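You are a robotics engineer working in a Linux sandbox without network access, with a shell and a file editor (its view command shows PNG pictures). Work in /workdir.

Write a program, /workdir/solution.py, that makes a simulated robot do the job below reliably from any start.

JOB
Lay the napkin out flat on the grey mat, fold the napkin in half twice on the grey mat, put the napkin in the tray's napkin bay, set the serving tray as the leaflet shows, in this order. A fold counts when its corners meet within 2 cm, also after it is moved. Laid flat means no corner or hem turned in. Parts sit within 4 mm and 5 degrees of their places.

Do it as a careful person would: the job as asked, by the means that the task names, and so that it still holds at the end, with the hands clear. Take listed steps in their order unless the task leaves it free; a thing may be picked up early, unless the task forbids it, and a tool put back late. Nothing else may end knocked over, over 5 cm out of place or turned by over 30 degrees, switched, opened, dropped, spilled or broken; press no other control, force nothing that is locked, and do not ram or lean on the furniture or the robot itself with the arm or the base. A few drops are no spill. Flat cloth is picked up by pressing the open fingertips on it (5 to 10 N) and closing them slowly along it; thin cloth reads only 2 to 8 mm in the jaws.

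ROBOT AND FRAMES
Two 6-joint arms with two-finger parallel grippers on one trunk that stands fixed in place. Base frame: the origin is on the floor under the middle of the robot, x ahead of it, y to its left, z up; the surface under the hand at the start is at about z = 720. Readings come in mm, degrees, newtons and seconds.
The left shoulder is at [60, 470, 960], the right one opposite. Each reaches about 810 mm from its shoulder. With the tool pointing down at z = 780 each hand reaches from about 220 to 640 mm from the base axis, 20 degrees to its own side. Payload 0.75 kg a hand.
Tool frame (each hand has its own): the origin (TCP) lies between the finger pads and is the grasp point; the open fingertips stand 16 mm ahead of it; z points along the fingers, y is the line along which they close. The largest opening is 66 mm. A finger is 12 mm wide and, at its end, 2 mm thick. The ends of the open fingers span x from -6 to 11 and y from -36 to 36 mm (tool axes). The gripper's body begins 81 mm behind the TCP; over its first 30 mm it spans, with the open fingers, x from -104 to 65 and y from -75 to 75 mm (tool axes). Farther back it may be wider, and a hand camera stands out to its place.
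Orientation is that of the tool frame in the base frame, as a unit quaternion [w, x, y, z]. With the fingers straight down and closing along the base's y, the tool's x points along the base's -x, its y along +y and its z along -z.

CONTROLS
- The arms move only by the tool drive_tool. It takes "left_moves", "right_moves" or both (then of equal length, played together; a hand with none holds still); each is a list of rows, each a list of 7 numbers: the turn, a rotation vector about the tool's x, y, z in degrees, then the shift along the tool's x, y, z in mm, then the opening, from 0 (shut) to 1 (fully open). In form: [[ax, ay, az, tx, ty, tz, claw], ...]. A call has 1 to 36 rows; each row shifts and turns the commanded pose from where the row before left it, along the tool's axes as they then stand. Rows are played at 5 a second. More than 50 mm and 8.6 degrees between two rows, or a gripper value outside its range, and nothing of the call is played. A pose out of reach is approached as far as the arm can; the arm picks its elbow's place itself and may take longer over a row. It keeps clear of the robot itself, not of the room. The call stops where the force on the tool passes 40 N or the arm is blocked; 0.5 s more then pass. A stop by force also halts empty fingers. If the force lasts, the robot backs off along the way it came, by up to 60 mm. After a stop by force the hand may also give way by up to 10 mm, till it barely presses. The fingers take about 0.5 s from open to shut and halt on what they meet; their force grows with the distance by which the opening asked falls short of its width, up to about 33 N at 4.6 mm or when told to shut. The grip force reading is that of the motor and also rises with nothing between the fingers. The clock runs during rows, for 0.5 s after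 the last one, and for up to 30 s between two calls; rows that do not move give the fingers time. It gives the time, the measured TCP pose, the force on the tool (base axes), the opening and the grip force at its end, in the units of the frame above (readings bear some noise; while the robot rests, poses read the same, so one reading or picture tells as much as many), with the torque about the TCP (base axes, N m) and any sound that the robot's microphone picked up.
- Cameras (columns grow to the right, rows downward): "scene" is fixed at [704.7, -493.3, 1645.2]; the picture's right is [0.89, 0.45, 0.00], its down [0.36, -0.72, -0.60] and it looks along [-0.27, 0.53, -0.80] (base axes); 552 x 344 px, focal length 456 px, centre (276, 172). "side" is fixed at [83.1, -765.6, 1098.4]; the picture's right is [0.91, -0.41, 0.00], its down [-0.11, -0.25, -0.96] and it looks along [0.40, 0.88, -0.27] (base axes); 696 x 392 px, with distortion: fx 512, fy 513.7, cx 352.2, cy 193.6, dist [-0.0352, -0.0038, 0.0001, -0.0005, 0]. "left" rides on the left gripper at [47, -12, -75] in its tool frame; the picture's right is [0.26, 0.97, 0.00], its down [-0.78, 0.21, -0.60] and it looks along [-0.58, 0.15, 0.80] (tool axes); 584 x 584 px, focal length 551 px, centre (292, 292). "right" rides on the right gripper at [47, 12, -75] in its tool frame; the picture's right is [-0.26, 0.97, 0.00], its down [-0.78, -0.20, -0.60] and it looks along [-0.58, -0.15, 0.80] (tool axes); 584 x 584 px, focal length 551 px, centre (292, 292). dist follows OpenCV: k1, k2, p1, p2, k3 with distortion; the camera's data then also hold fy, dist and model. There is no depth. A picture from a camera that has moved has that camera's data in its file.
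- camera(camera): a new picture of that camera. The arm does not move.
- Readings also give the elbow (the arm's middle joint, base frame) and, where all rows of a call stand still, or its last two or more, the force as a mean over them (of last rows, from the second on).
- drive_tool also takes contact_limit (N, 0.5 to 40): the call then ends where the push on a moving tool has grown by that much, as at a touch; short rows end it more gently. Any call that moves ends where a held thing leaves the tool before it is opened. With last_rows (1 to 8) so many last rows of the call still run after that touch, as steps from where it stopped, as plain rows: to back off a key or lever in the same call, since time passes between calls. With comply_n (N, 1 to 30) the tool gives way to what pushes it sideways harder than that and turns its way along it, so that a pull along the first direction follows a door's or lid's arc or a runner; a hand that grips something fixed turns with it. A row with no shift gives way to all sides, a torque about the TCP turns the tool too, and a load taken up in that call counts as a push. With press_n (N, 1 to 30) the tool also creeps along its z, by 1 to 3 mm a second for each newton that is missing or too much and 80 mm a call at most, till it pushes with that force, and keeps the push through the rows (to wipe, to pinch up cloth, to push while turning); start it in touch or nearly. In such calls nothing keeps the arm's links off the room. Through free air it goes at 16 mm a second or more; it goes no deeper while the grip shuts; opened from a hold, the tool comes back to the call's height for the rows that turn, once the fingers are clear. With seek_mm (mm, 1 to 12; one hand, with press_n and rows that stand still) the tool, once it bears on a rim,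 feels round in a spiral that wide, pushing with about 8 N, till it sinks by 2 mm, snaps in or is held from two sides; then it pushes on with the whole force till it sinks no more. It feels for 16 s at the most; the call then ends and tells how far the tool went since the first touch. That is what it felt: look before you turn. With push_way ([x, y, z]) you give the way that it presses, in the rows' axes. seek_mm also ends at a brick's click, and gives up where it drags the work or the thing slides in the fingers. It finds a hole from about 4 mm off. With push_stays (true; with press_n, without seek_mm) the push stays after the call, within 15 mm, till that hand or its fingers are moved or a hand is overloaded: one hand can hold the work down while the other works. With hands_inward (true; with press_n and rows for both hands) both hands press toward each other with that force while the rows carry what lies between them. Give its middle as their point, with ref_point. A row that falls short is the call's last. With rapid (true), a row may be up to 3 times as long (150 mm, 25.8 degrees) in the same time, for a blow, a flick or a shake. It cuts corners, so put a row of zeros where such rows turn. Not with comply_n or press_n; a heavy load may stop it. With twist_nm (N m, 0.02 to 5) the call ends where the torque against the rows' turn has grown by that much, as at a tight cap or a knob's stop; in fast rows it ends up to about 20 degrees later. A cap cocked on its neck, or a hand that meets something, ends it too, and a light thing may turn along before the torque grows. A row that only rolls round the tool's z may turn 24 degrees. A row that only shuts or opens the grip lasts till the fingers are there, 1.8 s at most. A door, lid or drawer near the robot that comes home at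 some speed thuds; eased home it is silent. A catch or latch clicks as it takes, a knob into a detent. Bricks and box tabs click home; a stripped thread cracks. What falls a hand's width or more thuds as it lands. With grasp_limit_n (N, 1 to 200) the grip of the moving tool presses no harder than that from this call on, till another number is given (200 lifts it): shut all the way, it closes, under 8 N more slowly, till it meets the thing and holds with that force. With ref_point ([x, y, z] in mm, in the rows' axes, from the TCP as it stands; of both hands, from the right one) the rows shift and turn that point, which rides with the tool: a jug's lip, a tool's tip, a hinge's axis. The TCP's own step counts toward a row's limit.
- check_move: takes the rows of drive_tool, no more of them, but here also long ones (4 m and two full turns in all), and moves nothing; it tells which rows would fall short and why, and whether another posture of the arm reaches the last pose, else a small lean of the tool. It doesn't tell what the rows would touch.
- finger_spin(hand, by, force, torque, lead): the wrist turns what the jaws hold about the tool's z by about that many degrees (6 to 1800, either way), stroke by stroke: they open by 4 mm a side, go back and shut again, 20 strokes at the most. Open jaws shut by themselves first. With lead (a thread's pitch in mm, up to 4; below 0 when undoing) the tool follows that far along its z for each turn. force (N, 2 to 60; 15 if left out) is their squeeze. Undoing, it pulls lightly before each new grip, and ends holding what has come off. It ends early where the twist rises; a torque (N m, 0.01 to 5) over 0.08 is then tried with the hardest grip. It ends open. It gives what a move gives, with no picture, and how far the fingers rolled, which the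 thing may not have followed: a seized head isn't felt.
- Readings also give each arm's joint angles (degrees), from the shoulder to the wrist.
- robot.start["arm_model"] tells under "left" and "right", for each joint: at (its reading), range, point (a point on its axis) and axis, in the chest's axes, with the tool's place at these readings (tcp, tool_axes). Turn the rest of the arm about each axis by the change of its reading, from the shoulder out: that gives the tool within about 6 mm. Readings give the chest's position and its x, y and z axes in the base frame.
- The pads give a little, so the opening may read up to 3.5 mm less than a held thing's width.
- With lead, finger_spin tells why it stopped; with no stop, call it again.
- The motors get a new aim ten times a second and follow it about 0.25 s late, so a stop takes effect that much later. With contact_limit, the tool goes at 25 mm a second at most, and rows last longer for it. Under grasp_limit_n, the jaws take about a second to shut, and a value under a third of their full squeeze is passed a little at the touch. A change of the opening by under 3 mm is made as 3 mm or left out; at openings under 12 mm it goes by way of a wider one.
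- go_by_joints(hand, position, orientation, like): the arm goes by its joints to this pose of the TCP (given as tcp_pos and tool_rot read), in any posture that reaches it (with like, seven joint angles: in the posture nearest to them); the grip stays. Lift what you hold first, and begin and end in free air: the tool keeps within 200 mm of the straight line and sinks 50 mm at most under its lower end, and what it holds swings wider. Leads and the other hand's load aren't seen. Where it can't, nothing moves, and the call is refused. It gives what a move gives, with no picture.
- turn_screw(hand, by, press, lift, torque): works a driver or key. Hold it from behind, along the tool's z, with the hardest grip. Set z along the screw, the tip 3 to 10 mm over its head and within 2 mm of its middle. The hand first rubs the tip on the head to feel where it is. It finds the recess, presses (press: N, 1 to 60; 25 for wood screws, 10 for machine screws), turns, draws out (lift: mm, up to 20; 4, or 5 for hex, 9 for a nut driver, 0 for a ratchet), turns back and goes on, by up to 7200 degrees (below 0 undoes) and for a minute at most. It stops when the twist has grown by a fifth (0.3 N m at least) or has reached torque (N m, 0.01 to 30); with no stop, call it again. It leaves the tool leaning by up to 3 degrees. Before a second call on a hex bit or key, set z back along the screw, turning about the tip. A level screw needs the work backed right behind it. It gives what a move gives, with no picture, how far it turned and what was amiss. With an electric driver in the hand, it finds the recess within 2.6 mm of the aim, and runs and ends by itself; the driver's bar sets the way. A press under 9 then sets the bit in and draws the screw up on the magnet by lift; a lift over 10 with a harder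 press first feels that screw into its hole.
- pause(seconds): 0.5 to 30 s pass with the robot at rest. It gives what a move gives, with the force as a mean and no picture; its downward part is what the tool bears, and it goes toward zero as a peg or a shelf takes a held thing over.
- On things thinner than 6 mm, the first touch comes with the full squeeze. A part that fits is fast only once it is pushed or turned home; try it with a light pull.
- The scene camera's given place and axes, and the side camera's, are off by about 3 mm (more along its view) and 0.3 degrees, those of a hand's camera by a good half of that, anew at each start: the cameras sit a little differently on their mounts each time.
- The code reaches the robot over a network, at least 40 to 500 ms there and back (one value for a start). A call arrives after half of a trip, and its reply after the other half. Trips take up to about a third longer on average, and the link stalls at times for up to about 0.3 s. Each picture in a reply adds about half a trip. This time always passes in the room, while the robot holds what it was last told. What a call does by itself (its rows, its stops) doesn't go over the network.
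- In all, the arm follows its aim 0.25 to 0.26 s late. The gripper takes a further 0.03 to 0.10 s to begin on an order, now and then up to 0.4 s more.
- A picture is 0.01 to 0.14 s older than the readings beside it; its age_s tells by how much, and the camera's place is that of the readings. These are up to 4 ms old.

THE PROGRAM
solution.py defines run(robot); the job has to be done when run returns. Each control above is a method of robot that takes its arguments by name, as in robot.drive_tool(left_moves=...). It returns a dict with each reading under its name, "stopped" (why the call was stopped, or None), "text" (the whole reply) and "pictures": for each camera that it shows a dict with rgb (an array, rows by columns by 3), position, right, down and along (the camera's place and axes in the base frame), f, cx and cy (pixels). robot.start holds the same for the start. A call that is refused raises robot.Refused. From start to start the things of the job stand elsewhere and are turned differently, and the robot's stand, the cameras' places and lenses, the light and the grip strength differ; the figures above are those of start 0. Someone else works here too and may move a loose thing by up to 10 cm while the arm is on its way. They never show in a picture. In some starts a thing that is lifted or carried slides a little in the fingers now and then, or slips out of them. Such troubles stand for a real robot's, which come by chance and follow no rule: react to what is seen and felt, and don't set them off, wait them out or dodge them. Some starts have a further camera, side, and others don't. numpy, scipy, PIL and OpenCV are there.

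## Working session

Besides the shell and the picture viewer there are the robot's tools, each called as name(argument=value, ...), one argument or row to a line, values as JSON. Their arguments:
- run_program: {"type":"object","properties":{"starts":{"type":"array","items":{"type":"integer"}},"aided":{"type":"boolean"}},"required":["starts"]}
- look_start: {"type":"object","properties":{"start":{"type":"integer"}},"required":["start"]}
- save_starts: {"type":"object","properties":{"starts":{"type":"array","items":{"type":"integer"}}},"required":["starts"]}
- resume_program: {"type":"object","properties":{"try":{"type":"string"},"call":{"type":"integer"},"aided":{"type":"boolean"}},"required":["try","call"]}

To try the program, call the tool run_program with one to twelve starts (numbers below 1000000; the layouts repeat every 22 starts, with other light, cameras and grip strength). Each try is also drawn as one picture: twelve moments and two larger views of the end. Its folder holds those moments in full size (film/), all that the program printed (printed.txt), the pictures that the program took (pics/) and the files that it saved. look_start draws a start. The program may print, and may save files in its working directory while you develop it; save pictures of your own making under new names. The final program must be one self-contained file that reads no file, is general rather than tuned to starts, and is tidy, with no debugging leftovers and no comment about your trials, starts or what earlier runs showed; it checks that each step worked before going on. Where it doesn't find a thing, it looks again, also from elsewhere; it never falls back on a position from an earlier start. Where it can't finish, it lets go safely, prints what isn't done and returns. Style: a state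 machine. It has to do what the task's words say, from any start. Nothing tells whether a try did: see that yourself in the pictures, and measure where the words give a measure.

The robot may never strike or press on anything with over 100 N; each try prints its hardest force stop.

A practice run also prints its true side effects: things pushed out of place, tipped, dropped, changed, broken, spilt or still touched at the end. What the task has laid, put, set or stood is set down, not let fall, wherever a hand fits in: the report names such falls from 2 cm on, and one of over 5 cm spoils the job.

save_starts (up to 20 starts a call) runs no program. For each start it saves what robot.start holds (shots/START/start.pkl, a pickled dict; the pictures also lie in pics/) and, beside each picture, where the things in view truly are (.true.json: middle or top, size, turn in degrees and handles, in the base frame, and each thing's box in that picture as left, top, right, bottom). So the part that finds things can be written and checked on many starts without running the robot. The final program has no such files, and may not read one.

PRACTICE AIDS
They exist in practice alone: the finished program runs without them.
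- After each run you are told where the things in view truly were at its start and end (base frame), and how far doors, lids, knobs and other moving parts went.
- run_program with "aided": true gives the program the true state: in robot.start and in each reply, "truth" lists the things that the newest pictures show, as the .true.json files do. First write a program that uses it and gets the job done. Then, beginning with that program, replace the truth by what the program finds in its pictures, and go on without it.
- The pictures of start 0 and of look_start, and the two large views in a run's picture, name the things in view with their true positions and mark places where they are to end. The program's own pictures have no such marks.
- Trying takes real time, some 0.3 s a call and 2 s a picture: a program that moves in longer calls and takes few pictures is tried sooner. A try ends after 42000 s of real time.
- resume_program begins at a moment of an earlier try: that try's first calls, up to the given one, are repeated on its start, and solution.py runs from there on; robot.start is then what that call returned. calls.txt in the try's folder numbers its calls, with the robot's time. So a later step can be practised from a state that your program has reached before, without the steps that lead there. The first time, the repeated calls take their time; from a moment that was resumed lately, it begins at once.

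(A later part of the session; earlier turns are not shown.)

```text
TIP = 16.0          # the fingertips stand this far ahead of the TCP
ROLL = 168.0        # the wrist rolls this far either way
FINGERS_DOWN = np.diag([-1.0, 1.0, -1.0])
CAMERA_PLACE, CAMERA_SIGHT = np.array([47.0, -12.0, -75.0]), np.array([-0.58, 0.15, 0.80])


def facing(yaw, lean=0.0, side=0.0):
    """Tool axes with the fingers down and closing across yaw, then leaning toward it and to its left."""
    return turn(0, 0, yaw) @ turn(side, -lean, 0) @ FINGERS_DOWN


class Arm:
    """Kinematics of one arm, with the offsets between its motors and its links."""

    LINKS = np.array([[0, 0, 0], [60, 0, 300], [0, 0, 300], [0, 0, 0], [0, 0, 0], [0, 0, 200]], float)
    MOVING = [0, 1, 3, 4, 5, 6]
    GIVE = np.array([0, 1.75, 2.1, 0, 0, 0]) * 1e-4     # degrees for each N mm
    BENCH = np.array([208.0, 615.0, 836.0])     # a corner of the bench that the arms stand on
    HAND = np.array([[-30, 0, -96, 44], [0, 0, -96, 38], [0, 0, -150, 14],
                     [0, 0, -200, 10], [0, 60, -96, 24], [0, -60, -96, 24]], float)  # balls round the hand: place in tool axes, radius

    def __init__(self, name, start):
        model = start["arm_model"][name]
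        self.name, self.side = name, 1 if name == "left" else -1
        self.shoulder = np.array(model["point"][1]) + start["chest position"]
        s = model["axis"][0][2]
        self.axes = np.array([[0, 0, s], [0, 1, 0], [0, 1, 0], [0, 0, s], [0, 1, 0], [0, 0, s]], float)
        self.limits = np.array(model["range"])[self.MOVING]
        self.offsets = np.zeros(6)
        self.mount = np.zeros(6)
        self.lag, self.slack = np.zeros(6), np.zeros(6)
        self.read(start)
        self.command = self.read_pose
        self.opening = min(self.width, JAW)

    def read(self, reply):
        w, x, y, z = reply[self.name + "_tool_rot"]
        self.read_pose = (np.array(reply[self.name + "_tcp_pos"]), Rotation.from_quat([x, y, z, w]).as_matrix())
        self.joints = np.array(reply[self.name + "_joint angles"])[self.MOVING]
        self.width = reply[self.name + "_grip_width"]
        self.force = np.array(reply.get(self.name + "_mean force", reply[self.name + "_force"]))

    def chain(self, q):
        """The tool's pose, and each joint's axis and place."""
        p, R, axes, places = self.shoulder, np.eye(3), [], []
        for axis, link, angle in zip(self.axes, self.LINKS, q):
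            axes.append(R @ axis)
            places.append(p)
            R = R @ turn(axis * angle)
            p = p + R @ link
        return p, R, np.array(axes), np.array(places)

    def solve(self, p, R, near=np.zeros(6)):
        """Joint angles for a pose, elbow up and forearm rolled as in near; None if it is too far or too near."""
        wrist = p - R @ self.LINKS[5] - self.shoulder
        upper, fore, far = norm(self.LINKS[1]), norm(self.LINKS[2]), norm(wrist)
        if not 60 < far < upper + fore - 2:
            return None
        crank = np.degrees(np.arctan2(self.LINKS[1, 0], self.LINKS[1, 2]))
        lean = np.degrees(np.arctan2(norm(wrist[:2]), wrist[2])
                          - np.arccos((upper ** 2 + far ** 2 - fore ** 2) / (2 * upper * far)))
        bend = np.degrees(np.arccos((far ** 2 - upper ** 2 - fore ** 2) / (2 * upper * fore)))
        rest = (turn(0, 0, bearing(wrist)) @ turn(0, lean + bend, 0)).T @ R
        s = self.axes[0, 2]
        roll = s * near[3] + wrap(bearing(rest[:, 2]) - s * near[3], 180)
        rest = turn(0, 0, -roll) @ rest
        pitch = np.degrees(np.arctan2(rest[0, 2], rest[2, 2]))
        spin = bearing((turn(0, -pitch, 0) @ rest)[:, 0])
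        return np.array([s * bearing(wrist), lean - crank, bend + crank, s * roll, pitch, s * spin])

    def posture(self, p, R):
        """The joint angles for a pose close to the present one."""
        q = self.solve(p, R, self.joints)
        if q is None:
            raise Trouble(f"the {self.name} hand cannot reach {np.round(p)}")
        return q

    def reaches(self, p, R, spare=1.0):
        q, margin = self.solve(p, R), spare * np.array([2, 2, 2, 5, 5, 5])
        if q is None or not 23 + margin[2] < q[2] < 155 - margin[2]:
            return False
        hand = p + self.HAND[:, :3] @ R.T
        if np.any(norm(np.maximum(np.abs(hand) - self.BENCH, 0)) < self.HAND[:, 3] + 4 * spare) or p[0] < 190 and p[2] < 880:
            return False
        q = q - self.offsets
        return bool(np.all(q > self.limits[:, 0] + margin) and np.all(q < self.limits[:, 1] - margin))

    def line(self, first, p, R):
        """Joint angles that take the TCP straight from a posture to a pose, without swinging the wrist over."""
        last = self.solve(p, R)
        if last is None:
            raise Trouble(f"the {self.name} hand cannot reach {np.round(p)}")
        ends = np.array([[*place, *self.stance(place, axes)] for place, axes in (self.chain(first)[:2], (p, R))])
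        keys = np.linspace(*ends, 13)
        try:
            q = [first]
            for key in keys[1:-1]:
                q.append(self.solve(key[:3], self.nearest_attitude(key[:3], *key[3:], spare=0.0), q[-1]))
            q = np.array(q + [self.solve(p, R, q[-1])])
            steps = np.abs(np.diff(q[:, 3:], axis=0))
            if (steps.max() < 40 and np.abs(q[:, 3]).max() < 140 and np.abs(q[:, 5]).max() < 174
                    and steps[np.abs(q[1:, 4]) < 8, 0].sum() < 6):
                return q
        except Trouble:
            pass
        if abs(last[4]) < 3:
            last[3], last[5] = first[3], np.clip(last[3] + last[5] - first[3], -ROLL, ROLL)
        q = np.linspace(first, last, 13)
        share = np.concatenate([[0], np.cumsum(np.clip(np.abs(q[1:, 4] + q[:-1, 4]) / 2 - 6, 0.01, 15))])
        rolled = first[3] + (last[3] - first[3]) * share / share[-1]
        q[:, 3], q[:, 5] = rolled, np.clip(q[:, 5] + q[:, 3] - rolled, -174, 174)
        for joints, key in zip(q[1:-1], keys[1:-1]):
            for _ in range(4):
                here, _, axes, places = self.chain(joints)
                step = np.linalg.lstsq(np.cross(axes[:3], here - places[:3]).T, key[:3] - here, rcond=0.05)[0]
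                joints[:3] = np.clip(joints[:3] + np.clip(np.degrees(step), -15, 15), [-170, -100, 25], [170, 68, 153])
        return q

    def yielding(self, q, newtons):
        """How far beyond a posture the soft joints must be sent to press down that hard in it."""
        p, _, axes, places = self.chain(q)
        return (np.cross(p - places, -UP) * axes).sum(1) * self.GIVE * newtons

    def play(self, q):
        """How far friction holds each joint behind its aim; the shoulder's grows with its load."""
        return np.array([0.1, 0.07 + 0.0017 * norm((self.chain(q)[3][5] - self.shoulder)[:2]), 0.26, 0.1, 0.15, 0.1])

    def row(self, p, R, opening):
        """The row that moves the command on to a pose; slack keeps which way each joint was last pulled."""
        (last_p, last_R), self.command, self.opening = self.command, (p, R), opening
        before, after = self.solve(last_p, last_R, self.joints), self.solve(p, R, self.joints)
        if before is not None and after is not None:
            self.slack = np.clip(self.slack + wrap(after - before) / self.play(after), -1, 1)
        return [float(v) for v in (*turn_vector(last_R.T @ R), *(last_R.T @ (p - last_p)), np.clip(opening / JAW, 0, 1))]

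    def gauge(self):
        """Note how far the joints lag behind their aims; the hand must be free."""
        self.lag = self.posture(*self.command) - self.posture(*self.read_pose)

    def error(self, q, offsets=None):
        """The shift and turn that take a read pose to the true one."""
        p, R = self.chain(q)[:2]
        true_p, true_R = self.chain(q + (self.offsets if offsets is None else offsets))[:2]
        change = true_R @ R.T
        return true_p - change @ p, change

    @property
    def pose(self):
        shift, change = self.error(self.joints)
        return shift + change @ self.read_pose[0], change @ self.read_pose[1]

    @property
    def place(self):
        return self.pose[0]

    @property
    def tips(self):
        p, R = self.pose
        return p + R[:, 2] * TIP

    @property
    def holds(self):
        return self.opening == 0 and self.width > 0.25

    def azimuth(self, p):
        return bearing(np.asarray(p[:2]) - self.shoulder[:2])

    def attitude(self, p, lean=0.0, roll=0.0, side=0.0):
        """Fingers down, rolled about themselves, then leaning away from the shoulder and to its left."""
        return facing(self.azimuth(p), lean, side) @ turn(0, 0, -roll)

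    def stance(self, p, R):
        """The lean, roll and side that attitude() takes for this pose."""
        local = turn(0, 0, -self.azimuth(p)) @ R
        swing = turn_between(-UP, local[:, 2])
        side, back, _ = turn_vector(swing)
        return -back, bearing((swing.T @ local @ FINGERS_DOWN)[:, 0]), side

    def nearest_attitude(self, p, lean, roll, side=0.0, spare=1.0):
        """The attitude, with its lean changed as little as the arm's reach demands."""
        for change in sorted(range(-70, 71), key=abs):
            R = self.attitude(p, lean + change, roll, side)
            if self.reaches(p, R, spare):
                return R
        raise Trouble(f"the {self.name} hand cannot reach {np.round(p)}")

    def aim(self, p, lean=0.0, yaw=None, opening=None):
        """A stop for Body.go(); with the fingers down the camera looks toward yaw and they close across it."""
        return self.rolled(p, lean, 0.0 if yaw is None else np.clip(wrap(yaw - self.azimuth(p)), -ROLL, ROLL), opening)

    def rolled(self, p, lean, roll, opening=None):
        p = np.asarray(p, float)
        return p, self.nearest_attitude(p, lean, roll), opening

    def handy(self, p, yaw, most=90.0):
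        """Of yaw and its opposite, the one that rolls the wrist less, and by no more than most."""
        return self.azimuth(p) + np.clip(wrap(yaw - self.azimuth(p), 180), -most, most)

    def poised(self, spot, R, opening=None):
        """A stop with the fingertips on a spot, leaning away from R as little as the reach demands."""
        out = np.cross(heading(self.azimuth(spot)), UP)
        for lean in sorted(range(-30, 61, 2), key=abs):
            axes = turn(out * lean) @ R
            if self.reaches(spot - axes[:, 2] * TIP, axes, 1.5):
                return spot - axes[:, 2] * TIP, axes, opening
        raise Trouble(f"the {self.name} hand cannot reach {np.round(spot)}")

    def standing(self, spot, yaw, lean=0.0):
        """Tool axes with both fingertips on a spot, closing across yaw and leaning as near to lean as may be."""
        for change in sorted(range(-44, 45, 2), key=abs):
            R = facing(yaw, lean + change)
            if all(self.reaches(spot - R[:, 2] * TIP + rise * UP, R, spare) for rise, spare in ((-24, 0), (0, 1.5), (50, 1.5))):
                return R
        raise Trouble(f"the {self.name} hand cannot stand at {np.round(spot)}")

    def pointing(self, p, yaw, lean, opening=None):
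        """A stop with the fingers as near to that yaw and lean as the reach allows."""
        ways = [(way, change) for way in np.linspace(yaw, self.azimuth(p), 6) for change in range(-30, 22, 3)]
        for way, change in sorted(ways, key=lambda option: abs(option[0] - yaw) + abs(option[1])):
            if self.reaches(p, facing(way, lean + change)):
                return p, facing(way, lean + change), opening
        raise Trouble(f"the {self.name} hand cannot reach {np.round(p)}")

    def within_reach(self, x, radius):
        """The spot on the table at that x and that far from the shoulder, toward the other arm."""
        across = np.sqrt(radius ** 2 - (x - self.shoulder[0]) ** 2)
        return np.array([x, self.shoulder[1] - self.side * across, TABLE])

    def overlooking(self, spot, height):
        """A stop from which the camera looks down at a spot, as steeply as the arm allows."""
        out = heading(self.azimuth(spot))
        ways = [(slant, share) for slant in range(0, 66, 3) for share in (1.0, 0.88, 0.76)]
        for slant, share in sorted(ways, key=lambda way: way[0] - 200 * way[1]):
            stop = self.sighting(spot + height * share * (turn(np.cross(out, UP) * slant) @ UP), spot, bearing(out))
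            if stop:
                return stop
        raise Trouble(f"the {self.name} camera cannot look at {np.round(spot)}")

    def sighting(self, eye, target, yaw=None):
        """A stop that puts the hand's camera at eye, looking at target; None if it is out of reach."""
        mirror = np.array([1, self.side, 1])
        way = unit(np.asarray(target, float) - eye)
        yaw = bearing(way) if yaw is None else yaw
        tilt = np.degrees(np.arctan2(way @ heading(yaw), -way[2]))
        R = facing(yaw, tilt - 36)
        R = turn_between(R @ (CAMERA_SIGHT * mirror), way) @ R
        p = eye - R @ (CAMERA_PLACE * mirror)
        return (p, R, JAW) if self.reaches(p, R) else None


# ---------------------------------------------------------------- pictures

FINGER_SHAPES = ([[0, 118], [135, 105], [132, 195], [0, 435]],
                 [[445, 245], [472, 192], [584, 255], [584, 584], [505, 584]])


class View:
    """A picture with its camera; a hand camera's place follows the arm's calibration."""
< truncated lines 339-374 >
...ls) @ self.axes.T
        return self.eye + rays * ((z - self.eye[2]) / np.minimum(rays[..., 2:], -1e-3))

    def shows(self, image, points):
        """What an image of this view holds at a grid of points; NaN where they are not seen."""
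        image = image.astype(np.float32)
        image[self.free() == 0] = np.nan
        return cv2.remap(image, self.project(points).astype(np.float32), None, cv2.INTER_LINEAR,
                         borderValue=(np.nan,) * 3)

    def free(self):
        """The part of the picture that the open fingers leave free."""
        mask = np.ones(self.rgb.shape[:2], np.uint8)
        if self.arm:
            for shape in FINGER_SHAPES:
                cv2.fillPoly(mask, [np.array(shape)], 0)
            mask = cv2.erode(mask if self.name == "left" else mask[:, ::-1].copy(), np.ones((11, 11), np.uint8))
        return mask


# ------------------------------------------------------------------ motion

class Body:
    """Both arms and the cameras, moved in true poses."""

    ROW_MM, ROW_DEGREES, ROWS = 46.0, 7.9, 36

    def __init__(self, robot):
        self.robot = robot
        self.left, self.right = Arm("left", robot.start), Arm("right", robot.start)
        self.arms = (self.left, self.right)

    def other(self, arm):
        return self.right if arm is self.left else self.left

    def take(self, reply):
        for arm in self.arms:
            arm.read(reply)
        return reply

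    def view(self, camera):
        arm = camera if isinstance(camera, Arm) else None
        name = arm.name if arm else camera
        return View(name, self.robot.camera(camera=name)["pictures"][name], arm)

    def wait(self, seconds):
        self.take(self.robot.pause(seconds=seconds))

    def drive(self, aims, **options):
        """Play rows through the aims, {arm: [(place, axes, opening), ...]} as the motors read them.

        Returns why they were cut short, or None.
        """
        count = len(next(iter(aims.values())))
        for first in range(0, count, self.ROWS):
            moves = {arm.name + "_moves": [arm.row(*pose) for pose in poses[first:first + self.ROWS]] for arm, poses in aims.items()}
            reply = self.take(self.robot.drive_tool(**moves, **options))
            stopped = reply["stopped"] or next((key for key in reply if "out of reach" in key), None)
            if stopped:
                for arm in aims:
                    arm.command, arm.slack = arm.read_pose, np.zeros(6)
                return stopped
        return None

    def follow(self, curves, speed=200.0, **options):
        """Move along curves, {arm: t -> (joint angles, opening)} with t from 0 to 1, at up to speed mm/s."""
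        gaps = {}
        for arm, curve in curves.items():
            p, R = arm.chain(curve(0)[0] - arm.offsets)[:2]
            gaps[arm] = arm.command[0] - p, turn_vector(arm.command[1] @ R.T)

        def aims_at(arm, times):
            for t in times:
                q, opening = curves[arm](t)
                p, R = arm.chain(q - arm.offsets)[:2]
                left = max(0.0, 1 - 4 * t)
                yield p + gaps[arm][0] * left, turn(gaps[arm][1] * left) @ R, opening

        fine = np.linspace(0, 1, 61)
        effort = np.zeros(len(fine) - 1)
        for arm, curve in curves.items():
            poses = list(aims_at(arm, fine))
            effort = np.maximum(effort, np.abs(np.diff([curve(t)[0] for t in fine], axis=0)).max(1) / 14)
            effort = np.maximum(effort, [max(norm(b[0] - a[0]) / min(speed / 5, self.ROW_MM),
                                             norm(turn_vector(a[1].T @ b[1])) / self.ROW_DEGREES)
                                         for a, b in zip(poses, poses[1:])])
        done = np.concatenate([[0], np.cumsum(effort + 1e-6)])
        ramp = 2 if done[-1] > 2 else 0
        for count in range(int(np.ceil(done[-1])) + ramp, 400):
            steps = np.minimum(np.minimum(np.arange(count) + 1, count - np.arange(count)), ramp + 1)
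            times = np.interp(np.cumsum(steps) / steps.sum() * done[-1], done, fine)
            aims = {arm: list(aims_at(arm, times)) for arm in curves}
            if all(norm(b[0] - a[0]) < 49.5 and norm(turn_vector(a[1].T @ b[1])) < 8.5
                   for arm, poses in aims.items() for a, b in zip([arm.command] + poses, poses)):
                return self.drive(aims, **options)
        raise Trouble("no smooth way was found for the arm")

    def route(self, arm, *stops):
        """A curve from here through stops (place, axes, opening); None keeps a value."""
        joints, openings = [arm.joints + arm.offsets], [arm.opening]
        for p, R, opening in stops:
            if R is None:
                R = arm.nearest_attitude(p, *arm.stance(*arm.chain(joints[-1])[:2]))
            joints += list(arm.line(joints[-1], p, R)[1:])
            openings.append(openings[-1] if opening is None else opening)
        table = np.column_stack([joints, np.interp(np.linspace(0, 1, len(joints)), np.linspace(0, 1, len(openings)), openings)])

        def curve(t):
            row = np.array([np.interp(t, np.linspace(0, 1, len(table)), column) for column in table.T])
            return row[:6], row[6]
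        return curve

    def move(self, stops, **options):
        """Take arms through their stops, {arm: [stop, ...]}; a way that falls short is taken up again."""
        for _ in range(3):
            stopped = self.follow({arm: self.route(arm, *way) for arm, way in stops.items()}, **options)
            if not stopped:
                return
            if "out of reach" not in stopped:
                raise Trouble(stopped)
            stops = {arm: way[-1:] for arm, way in stops.items()}
        raise Trouble("an arm did not get where it was sent")

    def go(self, arm, *stops, **options):
        self.move({arm: stops}, **options)

    def go_both(self, left_stops, right_stops, **options):
        self.move({self.left: left_stops, self.right: right_stops}, **options)

    def grip(self, arm, opening, rows=1, **options):
        return self.drive({arm: [(*arm.command, w) for w in np.linspace(arm.opening, opening, rows + 1)[1:]]},
                          **options)

    def play_joints(self, arm, aims):
        """Send the motors through (joint angles, opening), in as many rows as that takes."""
        poses = [(*arm.command, arm.opening)]
        for q, opening in aims:
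            (last_p, last_R, last_opening), (p, R) = poses[-1], arm.chain(q - arm.offsets)[:2]
            twist = turn_vector(R @ last_R.T)
            for share in np.linspace(0, 1, 2 + int(max(norm(p - last_p) / self.ROW_MM, norm(twist) / self.ROW_DEGREES)))[1:]:
                poses.append((last_p + (p - last_p) * share, turn(twist * share) @ last_R, last_opening + (opening - last_opening) * share))
        return self.drive({arm: poses[1:]})

    def trace(self, arm, poses, newtons=0.0):
        """Take a free hand exactly through poses (place, axes): each joint is sent ahead by its play, the way it turns."""
        arm.gauge()
        last, pulled, aims = arm.solve(*arm.pose, arm.joints), arm.slack, []
        play = arm.play(last)
        sag = arm.lag - play * pulled
        for p, R in poses:
            q = arm.posture(p, R)
            moved = np.abs(q - last) > 0.12
            pulled, last = np.where(moved, np.sign(q - last), pulled), np.where(moved, q, last)
            arm.lag = sag + play * pulled
            aims.append((q + arm.yielding(q, newtons) + arm.lag, arm.opening))
        return self.play_joints(arm, aims)

    def settle(self, arm, p, R=None, within=1.5, tries=3):
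        """Work off what the soft joints lag behind a pose."""
        for _ in range(tries):
            here, axes = arm.pose
            twist = np.zeros(3) if R is None else turn_vector(R @ axes.T)
            if norm(p - here) < within and norm(twist) < within / 2:
                break
            step = (p - here) * min(1.0, 20 / max(norm(p - here), 1e-6))
            if self.drive({arm: [(arm.command[0] + step, turn(np.clip(twist, -3, 3)) @ arm.command[1], arm.opening)]}):
                break

    def bear(self, arm, poses, newtons):
        """Press the fingertips down through poses (place of the tips, axes, opening)."""
        postures = [(arm.posture(tips - R[:, 2] * TIP, R), opening) for tips, R, opening in poses]
        return self.play_joints(arm, [(q + arm.yielding(q, newtons) + arm.lag, opening) for q, opening in postures])

    def touch(self, arm, spot, R, opening, within=2.0):
        """Set the fingertips down on a spot; returns the spot at the height at which they met it."""
        over, miss = spot - R[:, 2] * TIP, np.zeros(3)
        self.go(arm, (over + 50 * UP, R, opening), (over + 20 * UP, R, opening), speed=160)
        for tries_left in (2, 1, 0):
            for height in (14, 7):
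                self.settle(arm, over + height * UP - miss, R, within=1.0, tries=1)
            if arm.tips[2] > spot[2] + 11:
                self.settle(arm, over + 7 * UP - miss, R, within=1.0, tries=1)
            arm.gauge()
            self.bear(arm, [(spot - miss + UP * z, R, opening) for z in (3, 0, 0)], 2)
            for _ in range(4):
                height = arm.tips[2]
                self.bear(arm, [(at(spot - miss, height), R, opening)], 4)
                if height - arm.tips[2] < 1.2:
                    break
            off = at(arm.tips - spot, 0)
            if not tries_left or abs(off @ R[:, 1]) < within and norm(off) < 2.5 * within:
                return at(spot - miss, arm.tips[2])
            miss = miss + 0.6 * off
            self.go(arm, (over + 30 * UP, R, opening))

    def lower(self, arm, poses):
        """Lower what the hand holds exactly along poses (place, axes), pressing lightly on what it meets."""
        first, R = poses[0]
        self.go(arm, (first + 17 * UP, R, None), speed=80)
        self.trace(arm, [(first + rise * UP, R) for rise in (13, 10)])
        log('      over', arm.place - first - 10 * UP)  #D
        self.trace(arm, [(first + rise * UP, R) for rise in (6, 3)] + poses, 1.5)
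        log('      down', arm.place - poses[-1][0], arm.force)  #D

    def push(self, arm, pushes):
        """Push straight down with growing force, and ease off."""
        tips, R = arm.tips, arm.pose[1]
        for newtons in pushes:
            self.bear(arm, [(at(tips, arm.tips[2] - 1), R, arm.opening)] * 2, newtons)
            log('      push', newtons, arm.tips - tips, arm.force)  #D
        self.bear(arm, [(at(tips, arm.tips[2]), R, arm.opening)], 0)

    def pinch(self, arm, spot, R, opening, newtons=5.0, within=2.0):
        """Gather flat cloth between the fingertips."""
        spot = self.touch(arm, spot, R, opening, within)
        widths = [opening, *np.linspace(opening, 0, 2 + int(opening / 5))]
        for _ in range(3):
            if not self.bear(arm, [(spot, R, width) for width in widths], newtons):
                break
            widths = np.linspace(arm.width, 0, 2 + int(arm.width / 5))
        log('   pinch', spot, 'tips', arm.tips - spot, 'w', arm.width, 'F', arm.force)  #D
        self.check_grip(arm)

    def check_grip(self, arm, least=0.3, back=(0, 0, 0)):
        if arm.width < least:
            self.let_go(arm, back)
            raise Trouble("the fingers did not get hold of the cloth")

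    def nip(self, arm, spot, R, opening):
        """Close the fingertips on a spot without pressing down, so that they take only what stands higher."""
        p = spot - R[:, 2] * TIP
        self.go(arm, (p + 60 * UP, R, opening), (p + 26 * UP, R, opening), speed=160)
        self.trace(arm, [(p + rise * UP, R) for rise in (20, 16)])
        self.trace(arm, [(p + rise * UP, R) for rise in (10, 5, 2, 0)])
        pic(self, arm, 'nip'); log('   toe', arm.place - p)  #D
        self.grip(arm, 0, 5)
        log('   nip w', arm.width)  #D
        self.check_grip(arm)

    def arch(self, arm, spot, R):
        """Push cloth up into an arch between the fingertips and leave it standing; returns the height of its foot."""
        spot = self.touch(arm, spot, R, JAW, within=3)
        self.bear(arm, [(spot, R, width) for width in [JAW, *np.linspace(JAW, 40, 8)]], 12)
        self.bear(arm, [(spot + UP * rise, R, 40) for rise in (6, 12, 12)], 0)
        return spot[2]

    def scoop(self, arm, edge, way, depth):
        """Slip the lower of the slanted fingers that way under a raised edge, and close on it."""
        R, gape = facing(bearing(way) - 90, 0, 45), 54
        p = edge + unit(way + UP) * gape / 2 - R[:, 2] * TIP
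        self.go(arm, *[(p - way * 10 + rise * UP, R, gape) for rise in (55, 24)], speed=160)
        self.trace(arm, [(p - way * 10 + rise * UP, R) for rise in (18, 14)])
        self.trace(arm, [(p - way * 8 + rise * UP, R) for rise in (8, 3, 1)])
        self.trace(arm, [(p + way * run, R) for run in np.linspace(-6, depth, 5)])
        pic(self, arm, 'scoop'); log('   toe', arm.place - p)  #D
        self.grip(arm, 0, 4)
        log('   scoop w', arm.width)  #D

    def wipe(self, arm, spot, way):
        """Pin cloth on a spot with one fingertip, and sweep the other that way, close over it."""
        R = turn(np.cross(way, UP) * 5) @ arm.standing(spot, arm.handy(spot, bearing(way) + 90))
        line = R[:, 1] * np.sign(R[:, 1] @ way)
        spot = self.touch(arm, spot + line * 7, R, 14, within=4) - line * 7
        self.bear(arm, [(spot + line * width / 2, R, width) for width in np.linspace(14, JAW, 8)], 3)
        self.go(arm, (arm.place + 70 * UP, None, None))

    def slide(self, arm, spot, goal, turned=0.0):
        """Press the open fingertips on cloth and take it along to the goal, turning with it."""
        yaw = arm.azimuth((spot + goal) / 2)
        first, last = arm.standing(spot, yaw - turned / 2), arm.standing(goal, yaw + turned / 2)
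        way, spot = at(goal - spot, 0), self.touch(arm, spot, first, 40, within=6)
        self.bear(arm, [(spot + way * t, turn(turn_vector(last @ first.T) * t) @ first, 40)
                        for t in ease(np.linspace(0, 1, 4 + int(norm(way) / 18)))], 6)
        self.go(arm, (arm.place + 60 * UP, None, None))

    def smooth_out(self, arm, way):
        """Set pinched cloth down that way on, and stroke it flat with the opening fingers."""
        tips, R = arm.tips, arm.pose[1]
        spot, arm.lag = at(tips + way, TABLE), np.zeros(6)
        self.go(arm, (spot - way * 0.4 + 12 * UP - R[:, 2] * TIP, R, None), speed=80)
        self.bear(arm, [(spot, R, 0)], 1)
        self.bear(arm, [(spot, R, opening) for opening in (0, 14, 28, 42)], 3)
        self.go(arm, (arm.place + 90 * UP, None, None))

    def let_go(self, arm, back=(0, 0, 0)):
        """Open a little, so that the fingers take no cloth along, and rise."""
        self.grip(arm, 24, 2)
        self.go(arm, (arm.place + back + 20 * UP, None, None), (arm.place + back + 90 * UP, None, JAW), speed=140)
```

```bash
cd /workdir && cat src/g_parts.py src/h_job.py
```

```text
# --------------------------------------------------------- setting the tray

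WELLS_X, WELL_DEPTH = 125.0, 14.0
ABOVE_ALL = TABLE + 175


class Part:
    """A vessel that goes into the well at that y of the tray, or a cap that goes onto a vessel."""

    def __init__(self, name, colour, shape, height, grip, plug, seat):
        self.name, self.colour, self.shape, self.height, self.seat = name, colour, shape, height, seat
        self.grip, self.width = grip        # the height at which it is held, and its width there
        self.plug, self.depth = plug        # radius and length of what goes into the seat
        self.foot, self.tried, self.seated = None, False, False

    @property
    def is_cap(self):
        return isinstance(self.seat, Part)

    def is_in(self, arm):
        return arm.opening == 0 and abs(arm.width + 1.5 - self.width) < 4

    def held_at(self, foot, R):
        """The TCP that holds it, standing at foot, close to the fingertips."""
        return foot + self.grip * UP - R[:, 2] * (TIP - 6)


def all_parts():
    """The parts in the leaflet's order: the vessels, then what closes them."""
    pots = [Part(name + " pot", colour, POT, 46, (33, 44), (22, WELL_DEPTH), y)
            for name, colour, y in (("salt", "blue", 32.2), ("oregano", "green", -32.2), ("pepper", "black", -96.6))]
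    cruet = Part("oil cruet", "yellow", CRUET, 95, (50, 44), (22, WELL_DEPTH), 96.6)
    lids = [Part(pot.colour + " lid", pot.colour, LID, 25, (23, 14), (16, 7.5), pot) for pot in pots]
    return [*pots, cruet, *lids, Part("yellow stopper", "yellow", STOPPER, 26, (22.5, 22.6), (6, 11.5), cruet)]


def hand_points(opening):
    """Points on the outside of the hand, in tool axes."""
    fingers = [(x * (8 + 0.15 * back), y * (opening / 2 + thick), TIP - back) for back in (0, 15, 35, 55, 75)
               for x in (-1, 1) for y in (-1, 1) for thick in (0, min(2 + 0.4 * back, 75 - opening / 2))]
    body = [(x, y * half, z) for x, half in ((-104, 28), (-75, 28), (-45, 75), (-5, 75), (35, 75), (65, 42))
            for y in np.linspace(-1, 1, 7) for z in (-81, -111)]
    return np.array(fingers + body)


class TraySteps:
    """The states that set the tray. Each returns the next one."""

    def room(self, points, part, beyond=None):
        """How far points keep from the table, the tray, the other parts and the leaflet, which may stand just beyond x."""
        points = points.reshape(-1, 3)
        heights = points[:, 2] - TABLE
        gaps = [heights, np.maximum(-self.tray.margin(points), heights - 20), np.maximum(-self.bay.margin(points), heights - 28)]
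        if beyond is not None:
            gaps.append(max(beyond + 44, 600) + 0.25 * heights - points[:, 0])
        for other in self.parts:
            if other is not part and other.foot is not None:
                radii = np.where(points[:, 2] > other.foot[2] + 76, 12, other.shape.radius)
                gaps.append(np.maximum(norm((points - other.foot)[:, :2]) - radii, points[:, 2] - other.foot[2] - other.height))
        return np.min(gaps)

    def nearest_arm(self, spot):
        return min(self.body.arms, key=lambda arm: norm(spot - arm.shoulder))

    def park(self, arm):
        stop = arm.aim((300, 440 * arm.side, 1060), 20, opening=JAW)
        if norm(arm.place - stop[0]) > 40:
            self.travel(arm, stop)

    def travel(self, arm, stop):
        """Take the empty hand over everything to a stop."""
        p, R, _ = stop
        above = [(at(arm.place, ABOVE_ALL), None, None)] if arm.place[2] < ABOVE_ALL - 15 else []
        if p[2] < ABOVE_ALL - 15:
            above.append((at(p, ABOVE_ALL), arm.nearest_attitude(at(p, ABOVE_ALL), *arm.stance(p, R)), stop[2]))
        self.body.go(arm, *above, stop, speed=230)

    def look_closely(self, arm, spot):
        out = heading(arm.azimuth(spot))
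        for distance, slant in ((distance, slant) for distance in (175, 240, 320) for slant in range(33, 66, 4)):
            stop = arm.sighting(spot + distance * (turn(np.cross(out, UP) * slant) @ UP), spot, bearing(out))
            if stop and self.room(stop[0] + hand_points(JAW) @ stop[1].T, None, spot[0]) > 12:
                self.park(self.body.other(arm))
                self.travel(arm, stop)
                _D.tag = 'inspect!'  #D
                return self.body.view(arm)
        raise Trouble(f"the {arm.name} camera cannot look at {np.round(spot)}")

    def see_tray(self):
        """Find the tray anew; the parts that sit in it have gone along with it."""
        views, before = [], self.tray
        for arm in self.body.arms:
            self.park(self.body.other(arm))
            for x in (-60, 60):
                self.travel(arm, arm.overlooking(before.place(x, 0), 520))
                _D.tag = 'tray!'  #D
                views.append(self.body.view(arm))
        self.tray = find_tray(views)
        log('   tray', self.tray.middle - before.middle, self.tray.yaw - before.yaw)  #D
        for part in self.parts:
            if part.seated:
                part.foot = self.tray.place(*before.own(part.foot), part.foot[2])

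    def find_parts(self):
        """Look over the table beside the tray for the parts that are not in it yet."""
        self.see_tray()
        for part in self.parts:
            if part.tried and not part.seated and (not part.is_cap or part.seat.seated):
                self.verify(part)
        right, views, edge = self.right, [], self.tray.middle[1] - 135
        spots = [(320, -60), (540, -40), (560, -160), (420, -220), (320, -160), (430, 20), (480, -300), (400, 300), (280, 80), (540, 150)]
        self.park(self.left)
        for count, (x, y) in enumerate(spots, 1):
            self.travel(right, right.overlooking(np.array([x, edge + y, TABLE]), 450))
            _D.tag = 'parts!'  #D
            views.append(self.body.view(right))
            if count in (5, 7, 10):
                missing = self.place_parts(views, (TABLE, TRAY_TOP, BAY_FLOOR + 6) if count == 10 else (TABLE,))
                if not missing:
                    return "choose_way"
        raise Trouble(f"the {missing[0].name} is not seen standing anywhere")

    def place_parts(self, views, levels):
        """Give each loose part its place by the views; returns those that they do not show."""
        loose = [part for part in self.parts if not part.seated]
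        taken = [part.foot for part in self.parts if part.seated]

        def allowed(points, level):
            on = self.tray.margin(points) < -8 if level == TABLE else self.tray.margin(points) > 0
            return np.all([on] + [norm((points - foot)[..., :2]) > 31 for foot in taken], 0)

        for part in sorted(loose, key=lambda part: (CRUET, LID, POT, STOPPER).index(part.shape)):
            found = [(*part.shape.agree(views, foot), score) for level in levels
                     for score, foot in find_standing(views, part.colour, part.shape, level, allowed) if score > 0.3]
            foot, share, _ = max(found, key=lambda option: option[1] + option[2], default=(None, 0, 0))
            log('   found', part.name, [f'{f[1]:.2f}/{f[2]:.2f}' for f in found], off(part, foot))  #D
            part.foot = foot if share > 0.6 else None
            taken += [foot] if share > 0.6 else []
        return [part for part in loose if part.foot is None]

    def home(self, part):
        """Where its foot is when it sits in its place."""
        if part.is_cap:
            return part.seat.foot + (part.seat.height - part.depth) * UP
        return self.tray.place(WELLS_X, part.seat, TRAY_TOP - part.depth)

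    def stances(self, arm, part, foot):
        """For each lean at which the hand can be at the part standing at foot: the cost and roll of its best way."""
        found, hand = {}, hand_points(min(part.width + 18, JAW) if foot[2] < TABLE + 4 else part.width + 9)
        for lean in range(-35, 56, 5) if norm((foot - arm.shoulder)[:2]) < 775 else ():
            for roll in sorted(range(-160, 161, 20), key=abs):
                if lean in found and found[lean][0] < 0.15 * abs(roll):
                    break
                R = facing(arm.azimuth(foot) + roll, lean)
                p = part.held_at(foot, R)
                if arm.reaches(p, R, 1.3) and arm.reaches(p - R[:, 2] * 55, R) and arm.reaches(p - 8 * UP, R, 0.3):
                    room = self.room(np.array([p + hand @ R.T - R[:, 2] * back for back in (0, 28, 55)]), part, foot[0])
                    cost = 0.15 * abs(roll) + 2 * max(0, 12 - room)
                    if room > 1 and (lean not in found or cost < found[lean][0]):
                        found[lean] = cost, roll
        return found

    def carrying(self, arm, part, goal, lean, rolls):
        """Feet and tool axes that carry the part upright, and as low as is safe, to above a goal; or None."""
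        shares = np.linspace(0, 1, 3 + int(max(abs(rolls[1] - rolls[0]) / 20, norm(goal - part.foot) / 40)))
        hand, base = hand_points(part.width), Shape.circle(part.shape.radius, 0)[::4]
        for rise in (36, 46, 64, 86, 112, 135):
            feet = np.array([part.foot + (goal - part.foot) * share for share in shares])
            feet[:, 2] = np.maximum(TABLE + rise, np.interp(shares, (0, 0.5, 1), (part.foot[2] + 28, TABLE, goal[2] + part.depth + 20)))
            way = [(foot, facing(arm.azimuth(foot) + rolls[0] + (rolls[1] - rolls[0]) * share, lean)) for foot, share in zip(feet, shares)]
            if all(arm.reaches(part.held_at(foot, R), R) and self.room(foot + base, part) > 13
                   and self.room(part.held_at(foot, R) + hand @ R.T, part) > 13 for foot, R in way):
                return way
        return None

    def best_move(self, part, goal):
        """The arm and the way for it to carry the part to a goal, or None."""
        options = []
        for arm in self.body.arms:
            first = self.stances(arm, part, part.foot)
            last = self.stances(arm, part, goal) if first else {}
            options += [(first[lean][0] + last[lean][0] + 0.4 * abs(lean - 15), arm, lean, (first[lean][1], last[lean][1]))
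                        for lean in first if lean in last]
        for cost, arm, lean, rolls in sorted(options, key=lambda option: option[0]):
            way = self.carrying(arm, part, goal, lean, rolls)
            if way:
                _D.move = ('   move', part.name, arm.name, 'lean', lean, 'rolls', rolls, 'cost', round(cost), 'rise', round(way[1][0][2] - TABLE), 'to', goal)  #D
                return arm, way
        return None

    def choose_way(self):
        """Plan the next part's move: into its place, or first to a free spot from where a hand can take it there."""
        part = self.part = next((part for part in self.parts if not part.seated), None)
        if not part:
            return "check_tray"
        foot, home = part.foot, self.home(part)
        self.goal, self.move = home, norm((foot - home)[:2]) > 40 and self.best_move(part, home)
        if self.move:
            return "aim_at_seat"
        setter = self.nearest_arm(home)
        spots = np.array([[x, self.tray.middle[1] + y, TABLE] for x in range(270, 520, 30) for y in range(-330, 331, 15)])
        spots = [spot for spot in spots if self.room(spot + UP * 15 + Shape.circle(44, 0), part) > 14]
        spots.sort(key=lambda spot: max(norm(spot - setter.shoulder), 560) + max(norm(spot - self.right.shoulder), 600) + 0.15 * norm(spot - foot))
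        for spot in spots[:40:2]:
            part.foot = spot
            onward = self.best_move(part, home)
            part.foot = foot
            self.goal, self.move = spot, onward and self.best_move(part, spot)
            if self.move:
                return "take_part"
        raise Trouble(f"no hand can bring the {part.name} to its place")

    def aim_at_seat(self):
        """Measure the well or the vessel that the part goes into, with the hand that will set it."""
        part, arm = self.part, self.move[0]
        shape, foot = (part.seat.shape, part.seat.foot) if part.is_cap else (WELL, self.goal)
        found, share = shape.fit(self.look_closely(arm, foot + shape.height * UP), foot, 16)
        log('   seat', arm.name, found - foot, round(share, 2))  #D
        if share < 0.7 or abs(found[2] - foot[2]) > 7:
            if part.is_cap:
                part.seat.seated = False
            raise Trouble(f"the place for the {part.name} is not where it was")
        self.goal = self.goal + found - foot
        return "take_part"

    def take_part(self):
        body, part, (arm, way) = self.body, self.part, self.move
        R, opening = way[0][1], min(part.width + 18, JAW)
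        log(*getattr(_D, 'move', ''))  #D
        self.park(body.other(arm))
        self.travel(arm, (part.held_at(part.foot, R) - R[:, 2] * 55, R, JAW))
        _D.tag = 'part!'  #D
        foot, share = part.shape.fit(body.view(arm), part.foot, 16)
        log('   part', foot - part.foot, round(share, 2), off(part, foot))  #D
        if share < 0.65 or abs(foot[2] - part.foot[2]) > 8:
            raise Trouble(f"the {part.name} is not where it was")
        part.foot, p = foot, part.held_at(foot, R)
        body.go(arm, (p - R[:, 2] * 32, R, opening), speed=90)
        for backs in ((26, 20, 14), (9, 4, 0)):
            body.trace(arm, [(p - R[:, 2] * back, R) for back in backs])
        body.grip(arm, part.width + 6)
        body.grip(arm, 0, 2)
        p, R = arm.pose
        self.in_hand, self.upright = (foot - p) @ R * [1, 0, 1], UP @ R
        log('   grasp w', arm.width, 'in hand', (part.foot - p) @ R, 'want', (part.foot - part.held_at(part.foot, R)) @ R)  #D
        _D.tag = 'held!'; body.view(arm)  #D
        if not part.is_in(arm):
            self.release()
            raise Trouble(f"the fingers did not get the {part.name}")
        return "carry_part"

    def carry_part(self):
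        """Carry the part to above its goal, and see there how it sits in the fingers."""
        body, part, (arm, way) = self.body, self.part, self.move
        feet = [at(arm.place + arm.pose[1] @ self.in_hand, way[0][0][2])] + [foot for foot, _ in way[1:-1]] + [at(self.goal, way[-1][0][2])]
        axes = [turn_between(R @ self.upright, UP) @ R for _, R in way]
        body.go(arm, *[(foot - R @ self.in_hand, R, None) for foot, R in zip(feet, axes)], speed=130)
        if not part.is_in(arm):
            raise Trouble(f"the {part.name} slipped from the hand")
        p, R = arm.pose
        _D.tag = 'carried!'  #D
        foot, share = part.shape.fit(body.view(arm), p + R @ self.in_hand, 8)
        log('   carried fit', (foot - p) @ R - self.in_hand, round(share, 2), 'true', off(part, foot), _D.truth.get(part.name, {}).get('tilt'), 'w', arm.width)  #D
        if share > 0.62:
            self.in_hand = (foot - p) @ R
        return "seat_part" if norm((self.goal - self.home(part))[:2]) < 25 else "stand_part"

    def entering(self, R, tilt, aside):
        """Poses that dip the lowest edge of the tilted part into its seat, slide it to the wall and right it there."""
        part, poses = self.part, []
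        low = -unit(np.cross(R[:, 1], UP))
        dip, slide = part.plug * np.sin(np.radians(tilt)), tilt * part.plug / 55
        keys = np.array([(tilt, -slide, 0), (tilt, -slide, 1.5 * dip), (tilt, 0.9 * slide, 2 * dip),
                         (0, 0.7 * slide, 2.6 * dip), (0, 0.4 * slide, part.depth if tilt else 6)])
        for angle, shift, sunk in np.concatenate([np.linspace(a, b, 5)[1:] for a, b in zip(keys, keys[1:])][-4 if tilt else -1:]):
            tilted = turn(R[:, 1] * -angle)
            edge = self.goal + aside + (part.depth - sunk) * UP + low * (part.plug + shift)
            poses.append((edge - tilted @ (low * part.plug + R @ self.in_hand), tilted @ R))
        return poses

    def release(self):
        body, arm = self.body, self.move[0]
        body.grip(arm, min(self.part.width + 9, JAW), 2)
        body.go(arm, (arm.place - arm.pose[1][:, 2] * 55, arm.pose[1], None), speed=100)

    def seat_part(self):
        """Lower the part into its seat, push it home and let go."""
        body, part, (arm, way) = self.body, self.part, self.move
        R, step = turn_between(way[-1][1] @ self.upright, UP) @ way[-1][1], 2.5 if part.is_cap else 4.0
        part.tried = True
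        for aside in ((0, 0), (0, 0), (1, 0), (-1, 0), (0, 1), (0, -1)):
            body.lower(arm, self.entering(R, 0 if part.is_cap else 10, step * np.array([*aside, 0])))
            body.push(arm, (4,))
            above = (arm.place + arm.pose[1] @ self.in_hand - self.goal)[2]
            log('      above', round(above, 1))  #D
            if not part.is_in(arm):
                raise Trouble(f"the {part.name} slipped from the hand")
            if above < (part.depth - 2.5 if part.is_cap else 6):
                body.push(arm, (10, 17, 25) if part.is_cap else (8,))
                self.release()
                return "check_part"
            body.go(arm, (arm.place + 20 * UP, arm.pose[1], None), speed=80)
        raise Trouble(f"the {part.name} does not go into its place")

    def stand_part(self):
        """Stand the part on the table."""
        body, part, (arm, way) = self.body, self.part, self.move
        R = turn_between(way[-1][1] @ self.upright, UP) @ way[-1][1]
        body.lower(arm, [(self.goal + rise * UP - R @ self.in_hand, R) for rise in (2, 0, -2)])
        body.push(arm, (3, 5))
        part.foot = at(arm.place + arm.pose[1] @ self.in_hand, self.goal[2])
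        self.release()
        return "choose_way"

    def put_back(self):
        """Take the part that would not go in back to where it stood."""
        arm, way = self.move
        self.goal, self.move = self.part.foot, (arm, way[::-1])
        self.carry_part()
        self.stand_part()
        return "find_parts"

    def verify(self, part, leeway=5.2):
        """Look whether the part stands upright at its place, and note if it is down in it."""
        home = self.home(part)
        view = self.look_closely(self.nearest_arm(home), home + part.height * UP)
        foot, share = part.shape.fit(view, home, 14)
        proud = foot[2] - home[2] - 3
        if part.is_cap:
            below = foot - (part.seat.height - part.depth) * UP
            proud = (below - part.seat.shape.label.best(view, below - np.outer(np.arange(-3, 12, 0.5), UP), 0.9)[0])[2]
        log('   verify', part.name, foot - home, 'proud', round(proud, 1), round(share, 2), seat_error(part))  #D
        there = share > 0.65 and norm((foot - home)[:2]) < 16
        part.seated = there and proud < leeway
        part.foot = at(foot, home[2] + (0 if part.seated else proud)) if there else None
        return there

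    def check_part(self):
        part = self.part
        if self.verify(part, 3.2 if part.is_cap else 5) and part.is_cap and not part.seated:
            return "press_cap"
        if not part.seated:
            raise Trouble(f"the {part.name} does not sit in its place")
        return "choose_way"

    def press_cap(self):
        """Press a cap that stands proud down with the shut fingers."""
        body, part, (arm, way) = self.body, self.part, self.move
        R = way[-1][1]
        p = part.foot + part.height * UP - R[:, 2] * (TIP - 2)
        self.park(body.other(arm))
        self.travel(arm, (p + 30 * UP, R, 4))
        body.lower(arm, [(p + rise * UP, R) for rise in (3, 0)])
        body.push(arm, (6, 14, 22, 29))
        body.go(arm, (arm.place + 40 * UP, R, None), speed=100)
        self.verify(part)
        if not part.seated:
            raise Trouble(f"the {part.name} does not go down")
        return "choose_way"

    def check_tray(self):
        """Look once more at every cap, which shows that its vessel is in place too."""
        for cap in (part for part in self.parts if part.is_cap):
            self.verify(cap)
            if not cap.seated:
                raise Trouble(f"the {cap.name} is no longer in its place")
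        for arm in self.body.arms:
            self.park(arm)
        return None


# ------------------------------------------------------------------ the job

# For each pair of survey pictures and each hand: place, lean and yaw.
SURVEY = [(((300, 330, 1080), -10, -30), ((230, -280, 1050), -5, 10)),
          (((250, 170, 1060), 0, 10), ((330, -330, 1020), -15, 60)),
          (((430, 330, 980), -15, -95), ((260, -170, 940), 5, -20)),
          (((330, 110, 940), 15, -40), ((470, -330, 960), 0, 110)),
          (((300, 420, 1150), -15, -5), ((300, -40, 1030), 5, 20)),
          (((480, 380, 1200), -25, 100), ((380, -60, 930), 25, 70)),
          (((400, 30, 960), 20, 0), ((300, -400, 1000), 0, 30)),
          (((480, 120, 1000), 10, -130), ((380, -330, 900), 15, 40))]

# Where the job goes on after a trouble in each state.
FALLBACK = dict(survey="survey", lift_napkin="lift_napkin", pass_tip="take_hem", take_hem="take_hem",
                lay_double="take_hem", take_neighbour="lift_napkin", lay_flat="take_hem", spread="lift_napkin",
                hand_over_hem="spread", pinch_hem="spread", fold_first="spread", settle_strip="lift_napkin", take_end="settle_strip",
                fold_second="settle_strip", check_square="lift_napkin", open_flap="check_square", stow="check_square", check_bay="lift_napkin",
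                find_parts="find_parts", choose_way="find_parts", aim_at_seat="find_parts", take_part="find_parts",
                carry_part="put_back", seat_part="put_back", stand_part="find_parts", put_back="find_parts",
                check_part="find_parts", press_cap="find_parts", check_tray="find_parts")


class Job(NapkinSteps, TraySteps):
    """The state machine."""

    def __init__(self, body):
        self.body, self.left, self.right = body, body.left, body.right
        self.tray = self.mat = self.napkin_place = None
        self.napkin_yaw = 0.0
        self.troubles, self.fallback = 0, "survey"
        self.missed, self.wanted = np.zeros(3), None
        self.parts = all_parts()

    @property
    def bay(self):
        return Frame(self.tray.place(-40, 0), self.tray.yaw, (232, 250))

    def survey(self):
        """Look at the table from many sides, calibrate the arms by it and find the tray and the mat."""
        body, views = self.body, []
        for left, right in SURVEY:
            body.go_both([self.left.aim(*left, JAW)], [self.right.aim(*right, JAW)], speed=240)
            views += [body.view(arm) for arm in body.arms]
        miss, rays = calibrate(body.arms, views)
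        if miss > 0.6 or min(rays) < 100:
            raise Trouble("the hands' pictures do not fit together")
        self.tray, self.mat = find_tray(views), find_mat(views)
        self.napkin_place = Lying(views, TABLE + 25).frame.middle
        return "lift_napkin"

    def free_hands(self, keeper=None):
        """Set down what the hands hold, but for the keeper, and raise them."""
        body = self.body
        for arm in body.arms:
            if arm is keeper:
                continue
            if arm.holds and not keeper:
                out = at(arm.place - arm.shoulder, 0)
                spot = arm.shoulder + unit(out) * min(norm(out), 730)
                if arm.place[2] > TABLE + 250:
                    spot = arm.within_reach(420, 700 if arm is self.right else 400)
                body.go(arm, (at(spot, min(arm.place[2], TABLE + 110)), None, None), speed=130)
            body.grip(arm, JAW, 2)
            body.go(arm, arm.aim(at(arm.place + [0, 60 * arm.side, 0], max(arm.place[2], TABLE + 200)), 40))

    def recover(self):
        """Make ready for the state that follows a trouble."""
        holder = next((arm for arm in self.body.arms if arm.holds), None)
        if self.fallback == "put_back" and self.part.is_in(self.move[0]):
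            return self.fallback
        if self.fallback in ("find_parts", "put_back"):
            for arm in self.body.arms:
                if arm.opening == 0:
                    self.body.grip(arm, min(arm.width + 14, JAW), 2)
            return "find_parts"
        if self.fallback == "take_hem" and holder:
            self.free_hands(holder)
            self.body.go(holder, holder.aim(at(holder.place, max(holder.place[2], TABLE + 300)), 70))
            return self.fallback
        self.free_hands()
        return "lift_napkin" if self.fallback == "take_hem" else self.fallback

    def run(self, state="survey"):
        while state and self.troubles <= O('troubles', 2):
            _D.state = state; _D.tag = ''; save_state(self, state); log(f'== {state} t={_D.now} real={time.time() - _D.t0:.0f}')  #D
            if state == O('until', None) and _D.calls > _D.begun: return  #D
            try:
                state = getattr(self, state)()
            except Trouble as trouble:
                print(f"{state}: {trouble}")
                log('!!', state, trouble)  #D
                self.troubles += 1
                self.fallback, state = FALLBACK.get(state, self.fallback), "recover"
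```

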